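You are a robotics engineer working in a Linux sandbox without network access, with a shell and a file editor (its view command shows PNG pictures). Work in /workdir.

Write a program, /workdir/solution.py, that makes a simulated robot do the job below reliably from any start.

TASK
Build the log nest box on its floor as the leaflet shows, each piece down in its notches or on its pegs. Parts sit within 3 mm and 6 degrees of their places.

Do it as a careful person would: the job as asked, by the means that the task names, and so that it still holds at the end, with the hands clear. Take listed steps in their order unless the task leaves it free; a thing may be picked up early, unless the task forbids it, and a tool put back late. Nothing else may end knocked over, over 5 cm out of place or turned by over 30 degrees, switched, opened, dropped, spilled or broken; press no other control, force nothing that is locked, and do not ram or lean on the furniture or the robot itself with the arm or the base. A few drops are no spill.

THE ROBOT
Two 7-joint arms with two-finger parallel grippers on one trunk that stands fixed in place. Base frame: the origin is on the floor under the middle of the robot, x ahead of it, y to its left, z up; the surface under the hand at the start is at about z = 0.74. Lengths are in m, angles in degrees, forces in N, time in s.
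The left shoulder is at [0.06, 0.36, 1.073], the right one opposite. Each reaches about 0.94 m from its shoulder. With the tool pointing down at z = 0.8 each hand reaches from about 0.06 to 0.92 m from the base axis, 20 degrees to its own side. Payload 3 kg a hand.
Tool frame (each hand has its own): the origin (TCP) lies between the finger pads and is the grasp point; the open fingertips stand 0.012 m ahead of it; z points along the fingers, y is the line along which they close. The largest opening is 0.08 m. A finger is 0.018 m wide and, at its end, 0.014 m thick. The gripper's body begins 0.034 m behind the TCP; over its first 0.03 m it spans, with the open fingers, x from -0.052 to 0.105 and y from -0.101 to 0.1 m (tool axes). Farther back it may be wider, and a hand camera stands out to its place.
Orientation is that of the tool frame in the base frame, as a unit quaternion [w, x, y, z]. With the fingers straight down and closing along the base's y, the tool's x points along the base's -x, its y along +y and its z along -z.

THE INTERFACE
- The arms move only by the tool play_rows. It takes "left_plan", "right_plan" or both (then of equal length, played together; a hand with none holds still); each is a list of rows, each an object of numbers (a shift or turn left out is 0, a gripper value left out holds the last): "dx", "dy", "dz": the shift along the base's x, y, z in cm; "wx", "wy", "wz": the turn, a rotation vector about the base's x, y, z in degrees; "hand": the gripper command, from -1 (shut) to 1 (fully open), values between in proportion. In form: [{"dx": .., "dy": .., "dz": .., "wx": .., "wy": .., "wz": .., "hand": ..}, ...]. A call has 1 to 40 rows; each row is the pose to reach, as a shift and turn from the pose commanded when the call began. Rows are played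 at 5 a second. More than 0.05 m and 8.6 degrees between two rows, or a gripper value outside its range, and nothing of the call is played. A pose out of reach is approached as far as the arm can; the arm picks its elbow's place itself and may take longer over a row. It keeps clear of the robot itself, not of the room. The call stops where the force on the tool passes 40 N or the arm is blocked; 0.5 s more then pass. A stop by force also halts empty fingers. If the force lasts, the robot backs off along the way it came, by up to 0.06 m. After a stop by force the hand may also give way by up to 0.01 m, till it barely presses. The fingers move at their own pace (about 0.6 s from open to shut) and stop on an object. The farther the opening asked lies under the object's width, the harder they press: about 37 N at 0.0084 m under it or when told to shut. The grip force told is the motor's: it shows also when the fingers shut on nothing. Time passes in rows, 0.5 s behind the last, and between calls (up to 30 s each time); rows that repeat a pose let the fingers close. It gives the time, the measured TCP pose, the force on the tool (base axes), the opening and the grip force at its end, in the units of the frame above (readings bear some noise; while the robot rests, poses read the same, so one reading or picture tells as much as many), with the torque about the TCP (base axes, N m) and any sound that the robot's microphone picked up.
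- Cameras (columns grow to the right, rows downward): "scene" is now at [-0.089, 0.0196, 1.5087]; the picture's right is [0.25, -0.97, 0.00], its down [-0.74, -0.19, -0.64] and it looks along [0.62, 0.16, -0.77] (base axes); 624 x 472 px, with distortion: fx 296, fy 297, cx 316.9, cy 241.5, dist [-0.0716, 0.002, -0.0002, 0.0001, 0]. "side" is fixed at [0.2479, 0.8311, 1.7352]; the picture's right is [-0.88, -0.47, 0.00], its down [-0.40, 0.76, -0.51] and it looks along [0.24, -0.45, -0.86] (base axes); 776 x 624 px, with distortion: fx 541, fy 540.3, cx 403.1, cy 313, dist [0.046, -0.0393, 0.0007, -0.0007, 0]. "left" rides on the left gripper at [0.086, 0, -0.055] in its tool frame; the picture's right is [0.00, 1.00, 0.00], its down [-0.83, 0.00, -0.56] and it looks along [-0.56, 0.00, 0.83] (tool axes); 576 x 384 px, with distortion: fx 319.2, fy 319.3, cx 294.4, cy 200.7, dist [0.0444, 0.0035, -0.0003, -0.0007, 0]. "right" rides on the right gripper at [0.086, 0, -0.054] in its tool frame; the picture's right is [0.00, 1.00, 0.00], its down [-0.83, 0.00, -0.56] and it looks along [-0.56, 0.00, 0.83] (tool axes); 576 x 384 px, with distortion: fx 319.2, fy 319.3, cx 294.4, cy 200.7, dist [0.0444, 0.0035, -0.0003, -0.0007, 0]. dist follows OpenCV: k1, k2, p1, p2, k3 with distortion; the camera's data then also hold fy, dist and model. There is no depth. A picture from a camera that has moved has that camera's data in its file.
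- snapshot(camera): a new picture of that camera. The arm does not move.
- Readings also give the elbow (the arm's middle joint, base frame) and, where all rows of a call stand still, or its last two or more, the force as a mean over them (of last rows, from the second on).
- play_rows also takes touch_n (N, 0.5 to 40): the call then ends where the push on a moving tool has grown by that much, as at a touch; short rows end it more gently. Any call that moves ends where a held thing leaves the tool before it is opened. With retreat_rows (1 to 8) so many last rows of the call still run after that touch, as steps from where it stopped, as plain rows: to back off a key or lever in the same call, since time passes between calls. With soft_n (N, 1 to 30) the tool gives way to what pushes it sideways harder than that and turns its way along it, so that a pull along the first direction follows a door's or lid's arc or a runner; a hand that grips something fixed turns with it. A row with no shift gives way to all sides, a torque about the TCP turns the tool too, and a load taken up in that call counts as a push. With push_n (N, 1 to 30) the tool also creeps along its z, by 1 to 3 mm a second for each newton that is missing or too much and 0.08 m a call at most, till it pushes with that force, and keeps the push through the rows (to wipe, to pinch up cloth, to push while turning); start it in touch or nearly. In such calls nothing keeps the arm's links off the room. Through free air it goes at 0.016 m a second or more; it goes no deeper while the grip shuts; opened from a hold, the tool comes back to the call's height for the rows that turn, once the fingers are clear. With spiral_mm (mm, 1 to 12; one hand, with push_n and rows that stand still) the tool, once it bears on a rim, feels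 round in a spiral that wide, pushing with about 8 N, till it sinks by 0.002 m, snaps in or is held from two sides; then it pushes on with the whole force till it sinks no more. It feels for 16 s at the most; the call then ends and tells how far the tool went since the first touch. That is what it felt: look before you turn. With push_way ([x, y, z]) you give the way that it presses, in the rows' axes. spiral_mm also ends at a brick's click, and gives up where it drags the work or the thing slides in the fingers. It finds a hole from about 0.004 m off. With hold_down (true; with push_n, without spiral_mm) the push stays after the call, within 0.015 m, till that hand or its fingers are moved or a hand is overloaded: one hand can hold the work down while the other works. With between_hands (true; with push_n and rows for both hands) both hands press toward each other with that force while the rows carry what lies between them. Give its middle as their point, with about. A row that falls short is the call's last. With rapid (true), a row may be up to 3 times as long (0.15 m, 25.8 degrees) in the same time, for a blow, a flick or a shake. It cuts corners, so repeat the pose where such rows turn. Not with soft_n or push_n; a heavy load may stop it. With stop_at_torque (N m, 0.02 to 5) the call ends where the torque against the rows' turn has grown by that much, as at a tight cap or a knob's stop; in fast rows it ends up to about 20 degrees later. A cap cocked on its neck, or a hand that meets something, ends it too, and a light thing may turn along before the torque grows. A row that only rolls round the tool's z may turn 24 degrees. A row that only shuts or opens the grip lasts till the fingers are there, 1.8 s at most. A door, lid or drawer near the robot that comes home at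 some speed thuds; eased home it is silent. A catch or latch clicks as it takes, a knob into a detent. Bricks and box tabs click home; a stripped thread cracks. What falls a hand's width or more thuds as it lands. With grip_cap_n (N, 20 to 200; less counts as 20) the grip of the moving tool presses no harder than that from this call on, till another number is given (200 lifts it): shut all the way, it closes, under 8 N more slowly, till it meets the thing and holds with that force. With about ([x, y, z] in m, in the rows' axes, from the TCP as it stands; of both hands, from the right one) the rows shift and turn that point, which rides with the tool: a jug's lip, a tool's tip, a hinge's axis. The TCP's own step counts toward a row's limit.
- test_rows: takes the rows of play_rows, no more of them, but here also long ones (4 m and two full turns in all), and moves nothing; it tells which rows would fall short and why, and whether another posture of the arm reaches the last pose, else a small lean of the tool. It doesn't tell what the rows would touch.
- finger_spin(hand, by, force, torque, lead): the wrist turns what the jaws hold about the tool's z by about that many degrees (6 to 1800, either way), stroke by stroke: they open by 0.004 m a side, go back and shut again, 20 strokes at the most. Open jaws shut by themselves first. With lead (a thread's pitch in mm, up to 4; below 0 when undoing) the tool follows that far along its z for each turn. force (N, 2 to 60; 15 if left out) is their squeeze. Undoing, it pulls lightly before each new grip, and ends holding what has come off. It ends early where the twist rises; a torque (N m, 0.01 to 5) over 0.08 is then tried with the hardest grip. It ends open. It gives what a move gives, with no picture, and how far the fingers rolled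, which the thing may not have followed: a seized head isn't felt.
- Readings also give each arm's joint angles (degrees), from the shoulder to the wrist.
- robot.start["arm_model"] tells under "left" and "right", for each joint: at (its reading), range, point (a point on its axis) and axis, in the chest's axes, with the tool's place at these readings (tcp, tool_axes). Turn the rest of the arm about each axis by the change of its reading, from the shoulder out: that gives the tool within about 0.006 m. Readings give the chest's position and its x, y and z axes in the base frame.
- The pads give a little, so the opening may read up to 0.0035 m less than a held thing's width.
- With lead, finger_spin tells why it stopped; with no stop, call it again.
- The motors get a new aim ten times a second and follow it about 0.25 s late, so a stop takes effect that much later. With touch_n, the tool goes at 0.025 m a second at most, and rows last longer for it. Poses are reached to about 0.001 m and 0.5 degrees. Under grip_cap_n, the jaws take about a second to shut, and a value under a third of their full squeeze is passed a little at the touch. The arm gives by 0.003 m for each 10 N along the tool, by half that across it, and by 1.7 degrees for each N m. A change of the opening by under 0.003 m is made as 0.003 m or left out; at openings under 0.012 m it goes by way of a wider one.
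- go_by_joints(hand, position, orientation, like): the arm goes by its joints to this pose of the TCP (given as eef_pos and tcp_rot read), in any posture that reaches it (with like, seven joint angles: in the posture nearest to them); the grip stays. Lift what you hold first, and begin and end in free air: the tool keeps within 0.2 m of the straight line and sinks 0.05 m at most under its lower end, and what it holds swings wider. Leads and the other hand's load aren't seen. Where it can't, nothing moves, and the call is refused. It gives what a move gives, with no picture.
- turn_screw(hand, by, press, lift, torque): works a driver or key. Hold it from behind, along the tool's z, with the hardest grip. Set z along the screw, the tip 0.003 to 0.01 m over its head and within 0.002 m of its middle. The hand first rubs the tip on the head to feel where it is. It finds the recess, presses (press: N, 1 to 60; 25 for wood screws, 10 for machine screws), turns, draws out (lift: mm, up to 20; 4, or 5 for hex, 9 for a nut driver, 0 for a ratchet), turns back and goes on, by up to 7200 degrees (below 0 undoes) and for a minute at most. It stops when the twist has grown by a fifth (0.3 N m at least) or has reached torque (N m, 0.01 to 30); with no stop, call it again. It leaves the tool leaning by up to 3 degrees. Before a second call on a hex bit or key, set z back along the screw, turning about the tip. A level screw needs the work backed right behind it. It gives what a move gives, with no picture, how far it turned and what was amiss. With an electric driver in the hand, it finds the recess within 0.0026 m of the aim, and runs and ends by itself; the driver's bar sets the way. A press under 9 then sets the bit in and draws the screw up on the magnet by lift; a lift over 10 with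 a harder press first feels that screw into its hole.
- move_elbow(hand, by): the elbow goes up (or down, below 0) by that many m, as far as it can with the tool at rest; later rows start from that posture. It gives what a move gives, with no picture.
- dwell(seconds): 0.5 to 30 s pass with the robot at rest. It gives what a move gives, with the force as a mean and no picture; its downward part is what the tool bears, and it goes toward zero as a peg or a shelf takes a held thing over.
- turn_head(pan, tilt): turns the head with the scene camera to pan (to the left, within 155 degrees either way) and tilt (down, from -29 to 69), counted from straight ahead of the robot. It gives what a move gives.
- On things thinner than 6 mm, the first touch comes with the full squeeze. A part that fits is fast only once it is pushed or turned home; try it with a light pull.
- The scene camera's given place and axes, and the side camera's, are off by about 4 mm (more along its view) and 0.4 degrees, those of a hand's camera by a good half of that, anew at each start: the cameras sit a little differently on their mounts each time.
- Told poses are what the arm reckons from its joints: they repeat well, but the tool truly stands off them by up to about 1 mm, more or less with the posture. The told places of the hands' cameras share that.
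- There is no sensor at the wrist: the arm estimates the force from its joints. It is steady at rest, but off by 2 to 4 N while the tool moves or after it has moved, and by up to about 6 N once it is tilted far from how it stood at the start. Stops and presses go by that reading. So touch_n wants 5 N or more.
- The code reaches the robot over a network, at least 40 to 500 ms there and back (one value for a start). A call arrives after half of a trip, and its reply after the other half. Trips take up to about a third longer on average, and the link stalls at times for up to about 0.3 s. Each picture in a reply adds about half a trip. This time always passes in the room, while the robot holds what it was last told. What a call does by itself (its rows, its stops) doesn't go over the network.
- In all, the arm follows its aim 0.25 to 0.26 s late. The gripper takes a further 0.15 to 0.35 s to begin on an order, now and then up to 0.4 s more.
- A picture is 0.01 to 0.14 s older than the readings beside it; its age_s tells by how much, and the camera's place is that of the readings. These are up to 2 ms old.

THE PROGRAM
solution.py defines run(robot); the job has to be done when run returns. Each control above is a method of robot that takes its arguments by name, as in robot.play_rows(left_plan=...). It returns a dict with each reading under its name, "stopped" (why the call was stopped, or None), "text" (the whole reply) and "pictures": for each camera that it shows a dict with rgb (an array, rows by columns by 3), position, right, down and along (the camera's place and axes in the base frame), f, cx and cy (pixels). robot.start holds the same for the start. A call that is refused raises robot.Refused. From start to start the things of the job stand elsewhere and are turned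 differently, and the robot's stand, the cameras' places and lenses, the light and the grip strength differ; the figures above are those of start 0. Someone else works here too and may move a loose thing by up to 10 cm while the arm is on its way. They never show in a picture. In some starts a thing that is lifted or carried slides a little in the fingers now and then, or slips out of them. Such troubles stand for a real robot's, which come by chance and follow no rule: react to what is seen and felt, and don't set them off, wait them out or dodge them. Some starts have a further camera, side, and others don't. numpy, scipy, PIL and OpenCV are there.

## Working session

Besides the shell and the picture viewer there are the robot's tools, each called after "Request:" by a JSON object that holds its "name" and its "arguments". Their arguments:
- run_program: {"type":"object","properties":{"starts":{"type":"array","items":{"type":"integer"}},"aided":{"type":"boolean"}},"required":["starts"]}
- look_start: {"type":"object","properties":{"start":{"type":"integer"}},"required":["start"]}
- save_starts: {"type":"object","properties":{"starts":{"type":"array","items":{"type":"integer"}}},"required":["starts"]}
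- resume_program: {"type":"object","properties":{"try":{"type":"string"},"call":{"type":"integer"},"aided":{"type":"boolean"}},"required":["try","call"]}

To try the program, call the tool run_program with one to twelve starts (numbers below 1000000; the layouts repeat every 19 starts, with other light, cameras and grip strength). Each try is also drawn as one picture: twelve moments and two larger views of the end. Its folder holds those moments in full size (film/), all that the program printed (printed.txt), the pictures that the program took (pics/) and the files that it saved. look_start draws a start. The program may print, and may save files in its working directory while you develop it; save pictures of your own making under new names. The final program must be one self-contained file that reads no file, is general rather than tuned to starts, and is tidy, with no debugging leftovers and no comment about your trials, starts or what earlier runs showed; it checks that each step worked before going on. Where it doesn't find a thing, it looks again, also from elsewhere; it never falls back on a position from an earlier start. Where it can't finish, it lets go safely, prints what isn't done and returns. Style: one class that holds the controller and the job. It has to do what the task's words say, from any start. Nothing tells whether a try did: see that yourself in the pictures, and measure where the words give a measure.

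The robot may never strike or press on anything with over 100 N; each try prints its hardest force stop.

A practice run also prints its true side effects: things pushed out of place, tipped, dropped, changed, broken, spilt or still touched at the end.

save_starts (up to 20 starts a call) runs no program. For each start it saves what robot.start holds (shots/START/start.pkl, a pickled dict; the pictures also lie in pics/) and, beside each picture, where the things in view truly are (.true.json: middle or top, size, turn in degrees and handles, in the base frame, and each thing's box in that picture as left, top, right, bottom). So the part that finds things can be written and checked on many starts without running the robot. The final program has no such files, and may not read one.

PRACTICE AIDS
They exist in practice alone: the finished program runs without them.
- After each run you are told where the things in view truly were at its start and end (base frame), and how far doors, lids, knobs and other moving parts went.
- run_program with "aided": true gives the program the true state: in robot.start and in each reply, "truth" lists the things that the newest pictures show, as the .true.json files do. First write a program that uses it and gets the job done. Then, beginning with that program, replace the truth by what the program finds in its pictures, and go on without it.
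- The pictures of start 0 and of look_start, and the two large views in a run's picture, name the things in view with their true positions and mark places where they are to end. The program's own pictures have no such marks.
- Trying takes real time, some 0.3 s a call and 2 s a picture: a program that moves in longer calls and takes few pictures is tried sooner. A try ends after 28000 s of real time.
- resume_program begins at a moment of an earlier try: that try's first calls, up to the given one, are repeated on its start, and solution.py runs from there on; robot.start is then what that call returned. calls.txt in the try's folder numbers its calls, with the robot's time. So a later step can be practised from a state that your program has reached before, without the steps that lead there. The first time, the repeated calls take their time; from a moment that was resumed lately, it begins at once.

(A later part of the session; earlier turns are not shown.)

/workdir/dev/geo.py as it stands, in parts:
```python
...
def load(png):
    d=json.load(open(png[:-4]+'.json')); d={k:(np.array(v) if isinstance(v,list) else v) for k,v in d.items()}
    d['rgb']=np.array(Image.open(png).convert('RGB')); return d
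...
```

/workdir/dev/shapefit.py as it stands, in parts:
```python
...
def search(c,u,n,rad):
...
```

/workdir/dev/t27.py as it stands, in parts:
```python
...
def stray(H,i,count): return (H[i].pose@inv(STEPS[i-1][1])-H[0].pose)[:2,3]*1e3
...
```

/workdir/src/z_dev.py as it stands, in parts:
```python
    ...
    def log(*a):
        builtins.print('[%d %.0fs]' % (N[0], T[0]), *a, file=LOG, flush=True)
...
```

View /workdir/v/a.png

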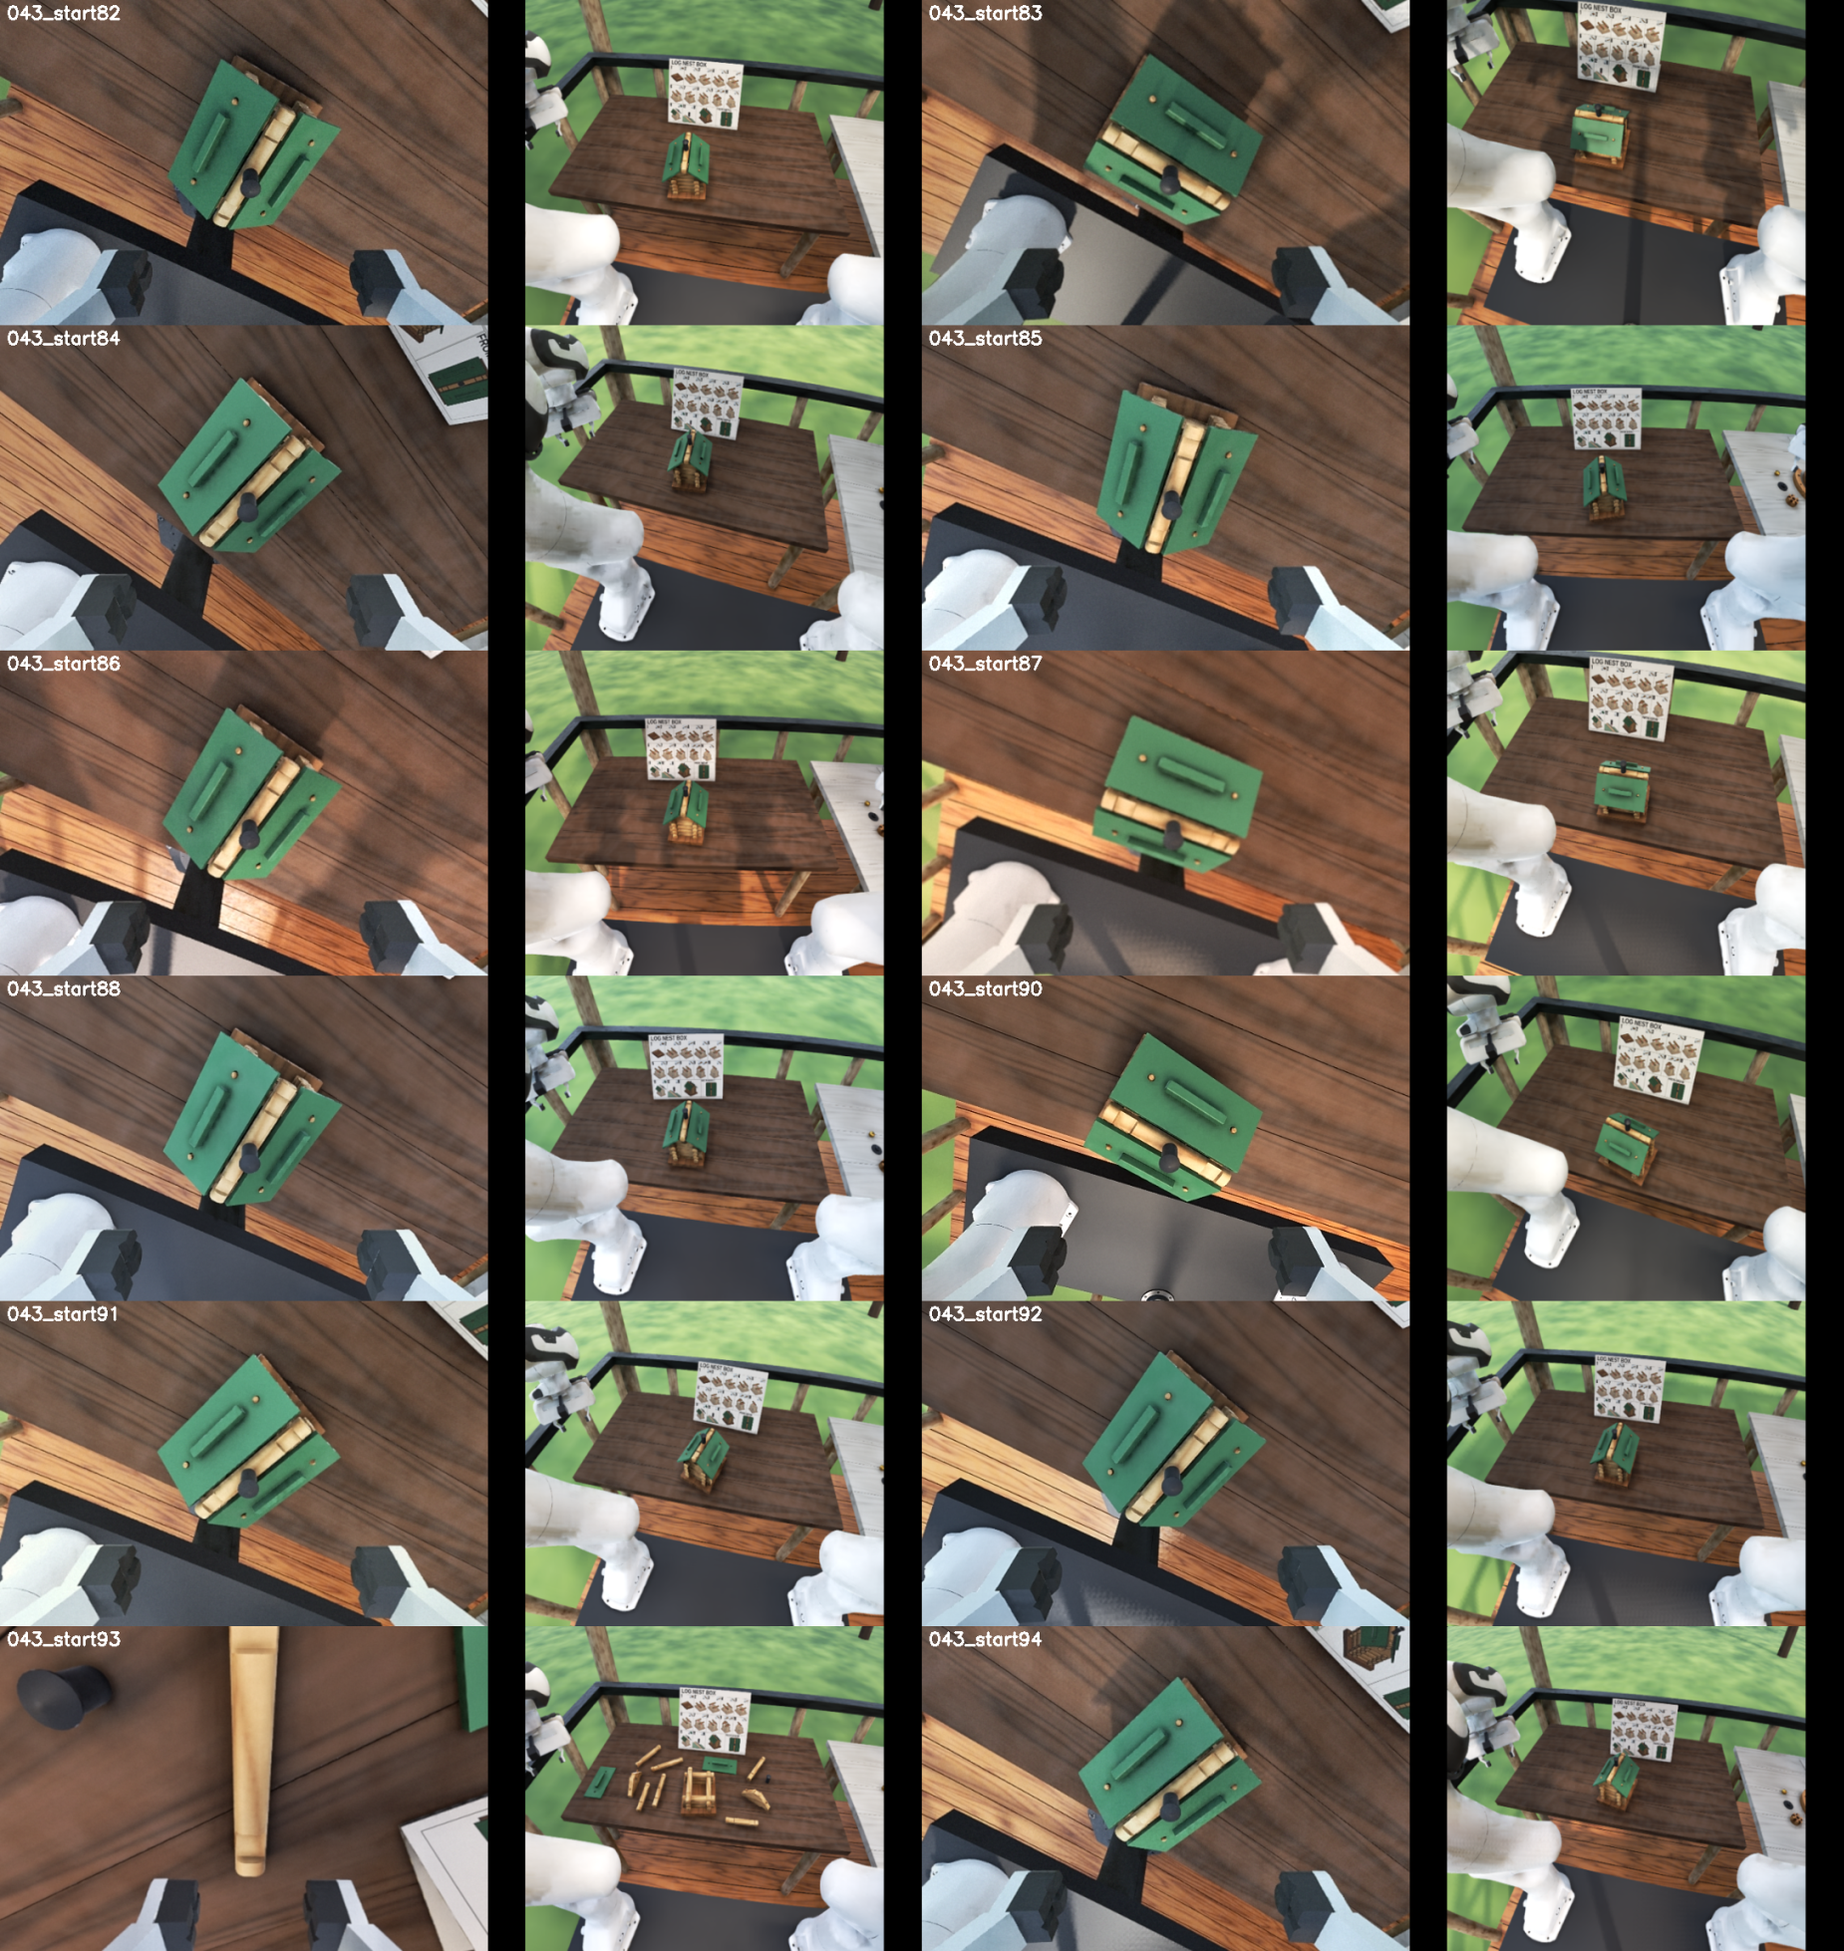

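```bash
cd /workdir; cat > dev/t49.py <<'E'
# gables: shortfall against aim and stray across their thickness (floor's x)
import sys,re,pickle,numpy as np
R=[]
for d in sys.argv[1:]:
    try: S=pickle.load(open(d+'/fits.pkl','rb'))[1]
    except Exception: continue
    kind=None; aim=stray=None
    for l in open(d+'/log.txt'):
        n=int(l[1:].split()[0]) if l[0]=='[' else 0
        if m:=re.search(r'PLUMB (\d+) aim base \[(.*?)\] yaw \S+ stray \[(.*?)\]',l):
            Rm=[s for k,s in S if k<=n][-1]['house'][0][1][:2,:2]; aim,stray=(Rm.T@np.array(m[i].split(),float) for i in(2,3))
        elif m:=re.search(r'== step \d+ (\w+) (\w+) ([a-z ]+) \[',l): kind=m[3] if m[1]=='build_in' else None; hand=m[2]
        elif kind=='gable' and aim is not None and (m:=re.search(r'lower short (\S+)',l)): R.append((float(m[1]),aim[0],stray[0],aim[1],stray[1],d[5:],n,hand))
A=np.array([r[:5] for r in R]); print(len(A),'|aim|',np.percentile(abs(A[:,1]),[50,90,100]),'|stray|',np.percentile(abs(A[:,2]),[50,90,100]).round(2))
rel=abs(A[:,1]-A[:,2]); 
for lo,hi in((0,.4),(.4,.8),(.8,1.2),(1.2,3)): m=(rel>=lo)&(rel<hi); print(lo,hi,m.sum(),np.sort(A[m,0])[-8:])
for r in sorted(R)[-10:]: print(np.round(r[:5],2),r[5:])
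E
python dev/t49.py runs/03[04]_* runs/04[23]_*; cat dev/mc.py | head -40
```

```text
87 |aim| [0.44781365 0.89692202 1.2051198 ] |stray| [0.16 0.42 0.48]
0 0.4 39 [0.71 0.72 0.9  1.52 2.28 2.91 3.69 3.72]
0.4 0.8 15 [0.   0.03 0.05 0.1  0.13 0.46 2.87 3.21]
0.8 1.2 25 [0.09 0.13 0.14 0.33 0.4  0.45 0.59 3.51]
1.2 3 8 [-0.51 -0.41 -0.03  0.22  0.23  0.36  0.63  0.75]
[ 0.75 -0.98  0.42  0.5  -0.02] ('034_start71', 355, 'right')
[ 0.9  -0.4  -0.13 -0.1   0.12] ('034_start63', 337, 'left')
[1.52 0.45 0.13 0.01 0.01] ('043_start86', 429, 'right')
[2.28 0.45 0.13 0.01 0.01] ('043_start86', 329, 'right')
[ 2.87 -0.36  0.2   0.99 -0.38] ('043_start87', 296, 'right')
[ 2.91  0.18  0.01  0.36 -0.06] ('043_start90', 577, 'left')
[ 3.21 -0.36  0.2   0.99 -0.38] ('043_start87', 293, 'right')
[ 3.51 -0.45  0.48 -0.5   0.15] ('042_start74', 354, 'right')
[ 3.69  0.47  0.09  0.5  -0.52] ('034_start67', 336, 'right')
[ 3.72  0.47  0.09  0.5  -0.52] ('034_start67', 340, 'right')
# planner Monte Carlo on jiggled layouts: mc.py seed0 seed1
from t38 import *
FI=firsts()
def gap(p,others):
    c=cloud_of([p])[:,:2]; near=[o for o in others if distance(o,p)<0.5]
    return cKDTree(cloud_of(near)[:,:2]).query(c)[0].min() if near else 1
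def on_table(job,p,m=6): return cv2.erode(job.ground,np.ones((m,m)))[cells(cloud_of([p]))].min()>0
def jiggled(seed):
    rng=np.random.default_rng(seed); l=seed%19; job=restored(*FI[l],l)
    amp=[0.1,0.5,1,1][seed//19%4]
    for rep in range(3):
        for p in job.scene():
            for _ in range(6):
                old=p.pose; big=p.kind in('floor','leaflet')
                p.pose=resting(p.kind,*(old[:2,3]+rng.normal(size=2)*amp*(0.008 if big else 0.015)),heading(old)+rng.normal()*amp*(1.5 if p.kind=='leaflet' else 5 if big else 12))
                if gap(p,without(job.scene(),p))>0.015 and (p.kind=='leaflet' or on_table(job,p)) and (p.kind=='leaflet' or min(norm(p.pose[:2,3]-s[:2]) for s in job.shoulders.values())<0.8) and not clashes(p,without(job.scene(),p)): break
                p.pose=old
    return job,rng
def nudge(job,rng):
    for _ in range(60):
        p=job.loose[rng.integers(len(job.loose))]; old=p.pose; a=rng.uniform(0,6.3); r=rng.uniform(.04,.1)
        p.pose=resting(p.kind,*(old[:2,3]+r*np.r_[np.cos(a),np.sin(a)]),heading(old)+rng.normal()*10)
        if gap(p,without(job.scene(),p))>0.006 and on_table(job,p) and not clashes(p,without(job.scene(),p)): return desc(p)
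        p.pose=old
def one(seed):
    job,rng=jiggled(seed); when=set(rng.integers(1,19,size=2)); log=[]
    def stop(job):
        if len(job.house) in when and job.loose: log.append((len(job.house),nudge(job,rng)))
    return job,simulate(job,limit=60,stop=stop),log
if __name__=='__main__':
    for seed in (range(*map(int,sys.argv[1:])) if len(sys.argv)==3 and int(sys.argv[2])>int(sys.argv[1]) else map(int,sys.argv[1:])):
        t=time.time(); job,out,log=one(seed); ok=len(job.house)>len(STEPS)
        print(seed,'OK' if ok else 'FAILED at %d'%len(job.house),len(out),'t%.0f'%(time.time()-t),'; '.join(o for o in out if o[0].isupper()),'' if ok else log,flush=True)
        if not ok: pickle.dump(([(p.kind,p.pose) for p in job.house],[(p.kind,p.pose) for p in job.loose],[(p.kind,p.pose) for p in job.fixtures]),open('/tmp/mc%d.pkl'%seed,'wb'))
```

```bash
cd /workdir; grep -n "== step\|PRINT\|fallen\|STOP\|survey" runs/030_start61/log.txt | sed -n '14,34p' | cut -c1-230; cat dev/ev.sh; ls runs/030_start61/film
```

```text
74:[192 486s] == step 8 build_in left short log [ 0.44  -0.031] -> [0.495 0.186] cost 8.1 open 32 grip [-3.   0.   4.5  0.   0.   0. ] 1s
84:[210 519s] == step 9 build_in left long log [0.634 0.434] -> [0.435 0.131] cost 8.7 open 32 grip [-18.    0.    4.5   0.    0.    0. ] 2s
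93:[224 546s] == step 10 build_in left long log [0.584 0.434] -> [0.424 0.225] cost 9.6 open 29 grip [-18.    0.    4.5   0.    0.    0. ] 1s
103:[243 586s] == step 11 build_in right short log [ 0.394 -0.046] -> [0.364 0.169] cost 6.2 open 38 grip [-3.   0.   4.5  0.   0.   0. ] 1s
105:[248 599s] STOP right stopped in row 6 (right hand): the held thing left the tool; the commanded pose is now the measured one [0.3938, -0.0502, 0.8259] [-1.5, -2.5, 0.8] 0.0 {}
106:[248 599s] PRINT Piece 11: the short log left the fingers.
107:[289 729s] survey from 250 house 10 {'gable': 2, 'roof': 2, 'long log': 2, 'chimney': 1, 'ridge': 1, 'short log': 2} [0.63 0.83 0.85 0.87] 112s
108:[289 729s]    fallen short log [534.4 450.9 770.7 -21.2 -21.8  87.8] askew 0.63
109:[290 729s] == step 11 fetch left short log [0.534 0.451] -> [0.408 0.404] cost 3.4 open 38 grip [-3.   0.   4.5  0.   0.   0. ] 1s
111:[292 762s] PRINT Piece 11: the short log does not lie as expected.
114:[332 885s] survey from 292 house 10 {'roof': 2, 'chimney': 1, 'long log': 2, 'gable': 2, 'ridge': 1, 'short log': 1} [0.84 0.85 0.89 0.91] 119s
115:[334 919s] == step 11 build_in right short log [ 0.392 -0.046] -> [0.364 0.169] cost 7.1 open 38 grip [-24.    0.    4.5   0.    0.    0. ] 1s
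117:[339 931s] STOP right stopped in row 6 (right hand): the held thing left the tool; the commanded pose is now the measured one [0.3917, -0.0707, 0.8163] [-0.8, 0.1, 0.2] 0.0 {}
118:[339 931s] PRINT Piece 11: the short log left the fingers.
119:[380 1062s] survey from 341 house 10 {'roof': 2, 'gable': 2, 'chimney': 1, 'long log': 2, 'ridge': 1, 'short log': 1} [0.87 0.87 0.88 0.89] 113s
120:[382 1096s] == step 11 build_in right short log [ 0.392 -0.047] -> [0.364 0.169] cost 8.0 open 38 grip [24.   0.   4.5  0.   0.   0. ] 1s
126:[392 1117s] STOP right stopped in row 12 (right hand): the force on the tool changed by as much as was asked; the commanded pose now lies on the row's line, as far along as the tool got [0.3617, 0.1947, 0.8382] [-1.3, -1.9, 1.
133:[398 1126s] PRINT Piece 12: found no short log that a hand can get at.
134:[433 1210s] survey from 398 house 11 {'gable': 2, 'roof': 2, 'long log': 2, 'chimney': 1, 'ridge': 1} [0.85 0.87 0.88 0.88] 81s
135:[433 1210s] PRINT Piece 12: found no short log that a hand can get at.
136:[467 1321s] survey from 433 house 11 {'roof': 2, 'long log': 2, 'chimney': 1, 'gable': 2, 'ridge': 1} [0.84 0.88 0.9  0.9 ] 75s
for d in "$@"; do echo "#### $d"; grep -E "PRINT|survey|fallen|STOP|TEST|DROP|low elbow|fetch|shove|hand_over|Traceback|Error" $d/log.txt | grep -v "changed by as much" | sed 's/the commanded pose is now the measured one//; s/(the readings are from after the stop)//; s/  */ /g; s/survey from [0-9]* \(house [0-9]*\) {[^}]*}/survey \1/' | cut -c1-200; done
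00_0s.png
01_40s.png
02_93s.png
03_139s.png
04_206s.png
05_378s.png
06_591s.png
07_843s.png
08_1199s.png
09_1427s.png
10_1730s.png
11_1965s.png
```

```bash
cd /workdir; cat > dev/t50.py <<'E'
# where and how high parts left the fingers, and where they were found
import sys,re,pickle,numpy as np
for d in sys.argv[1:]:
    try: F,S,TR,TO=pickle.load(open(d+'/fits.pkl','rb'))
    except Exception: continue
    L=open(d+'/log.txt').read().splitlines()
    for i,l in enumerate(L):
        if m:=re.search(r'^\[(\d+).*PRINT Piece (\d+): the (.*) left the fingers',l):
            n=int(m[1]); t=TO[max(k for k in TO if k<=n)]; nxt=[]
            for q in L[i+1:]:
                if '== step' in q or 'PRINT' in q: break
                if 'fallen' in q: nxt.append(re.sub(r' +',' ',q.split('fallen')[1])[:34]+q[-11:])
            print(d[5:],n,m[2],m[3],np.round(t[1],2),nxt)
E
python dev/t50.py runs/03[04]_* runs/04[23]_*
```

```text
030_start49 187 10 long log [0.39 0.37 0.88] []
030_start57 153 5 long log [0.48 0.49 0.83] []
030_start58 59 2 long log [0.77 0.46 0.85] []
030_start58 97 2 long log [0.43 0.48 0.84] []
030_start58 362 16 gable [ 0.63 -0.24  0.85] []
030_start58 463 19 roof [0.76 0.24 1.  ] []
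030_start59 233 9 roof [0.77 0.08 0.81] []
030_start60 59 2 long log [0.58 0.47 0.85] []
030_start60 97 2 long log [0.75 0.41 0.84] []
030_start61 89 4 short log [ 0.34 -0.03  0.85] []
030_start61 248 11 short log [ 0.39 -0.05  0.83] [' short log [534.4 450.9 770.7 -21. askew 0.63']
030_start61 339 11 short log [ 0.39 -0.07  0.82] []
034_start63 73 3 short log [ 0.48 -0.03  0.84] []
034_start68 172 7 short log [ 0.34 -0.06  0.85] [' short log [329.9 -59.2 751.9 -42. askew 0.76']
034_start69 171 9 long log [0.44 0.42 0.85] []
034_start69 209 9 long log [0.44 0.44 0.85] []
034_start71 255 14 long log [0.67 0.43 0.86] [' long log [760.1 490. 751.1 30.1 1 lying 0.92']
034_start71 400 19 roof [0.44 0.5  1.04] []
034_start75 60 2 long log [0.58 0.25 0.85] [' long log [591.1 337.3 768.6 0.4 1 askew 0.88']
034_start75 215 8 short log [ 0.58 -0.28  0.85] [' short log [ 591.2 -191.4 750.8 89 lying 0.89']
042_start12345 378 17 ridge [ 0.67 -0.15  0.84] [' ridge [ 662.1 -140.1 752.4 -27.5  askew 0.75']
042_start12345 446 18 roof [0.56 0.15 0.82] []
042_start12345 501 19 roof [0.39 0.68 0.83] []
042_start73 212 11 short log [ 0.59 -0.05  0.85] []
042_start73 289 13 long log [0.42 0.4  0.84] []
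042_start76 242 12 short log [ 0.55 -0.27  0.85] []
042_start78 327 13 long log [0.54 0.36 0.8 ] []
042_start79 137 6 long log [0.6  0.65 0.84] []
042_start89 258 13 long log [0.66 0.44 0.85] []
042_start89 313 14 long log [0.84 0.51 0.85] []
043_start82 128 4 short log [0.6  0.18 0.86] [' short log [604.8 128.2 788.7 48.  askew 0.89']
043_start82 167 4 short log [ 0.5  -0.04  0.83] []
043_start82 374 13 long log [0.63 0.37 0.84] []
043_start90 93 4 short log [ 0.38 -0.06  0.85] []
043_start90 265 11 short log [ 0.45 -0.16  0.8 ] []
043_start90 306 11 short log [ 0.44 -0.16  0.85] [' short log [ 458.8 -111.9 751. 69. lying 0.87']
043_start90 419 13 long log [0.43 0.4  0.85] []
043_start90 458 13 long log [0.43 0.37 0.83] []
043_start90 497 13 long log [0.43 0.43 0.85] []
043_start92 46 1 long log [0.38 0.52 0.85] []
043_start94 281 12 gable [ 0.73 -0.27  0.88] []
043_start94 486 19 roof [0.74 0.34 1.03] []
```

```bash
cd /workdir; sed -i 's/^DEV_RESUME = .*/DEV_RESUME = None/; s/^DEV_STOP = .*/DEV_STOP = 99/' src/z_dev.py; cat src/?_*.py > solution.py; tail -8 solution.py; df -h /workdir | tail -1; du -sh runs
```

```text
DEV_SEED = 0
DEV_AROUND = (99,)
DEV_RESUME = None
DEV_STOP = 99
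TOPPLE = []
DEV_SHOVE = []
DEV_DROPS = []
/dev/vda        252G  4.1G   78G   6% /
2.5G	runs
```

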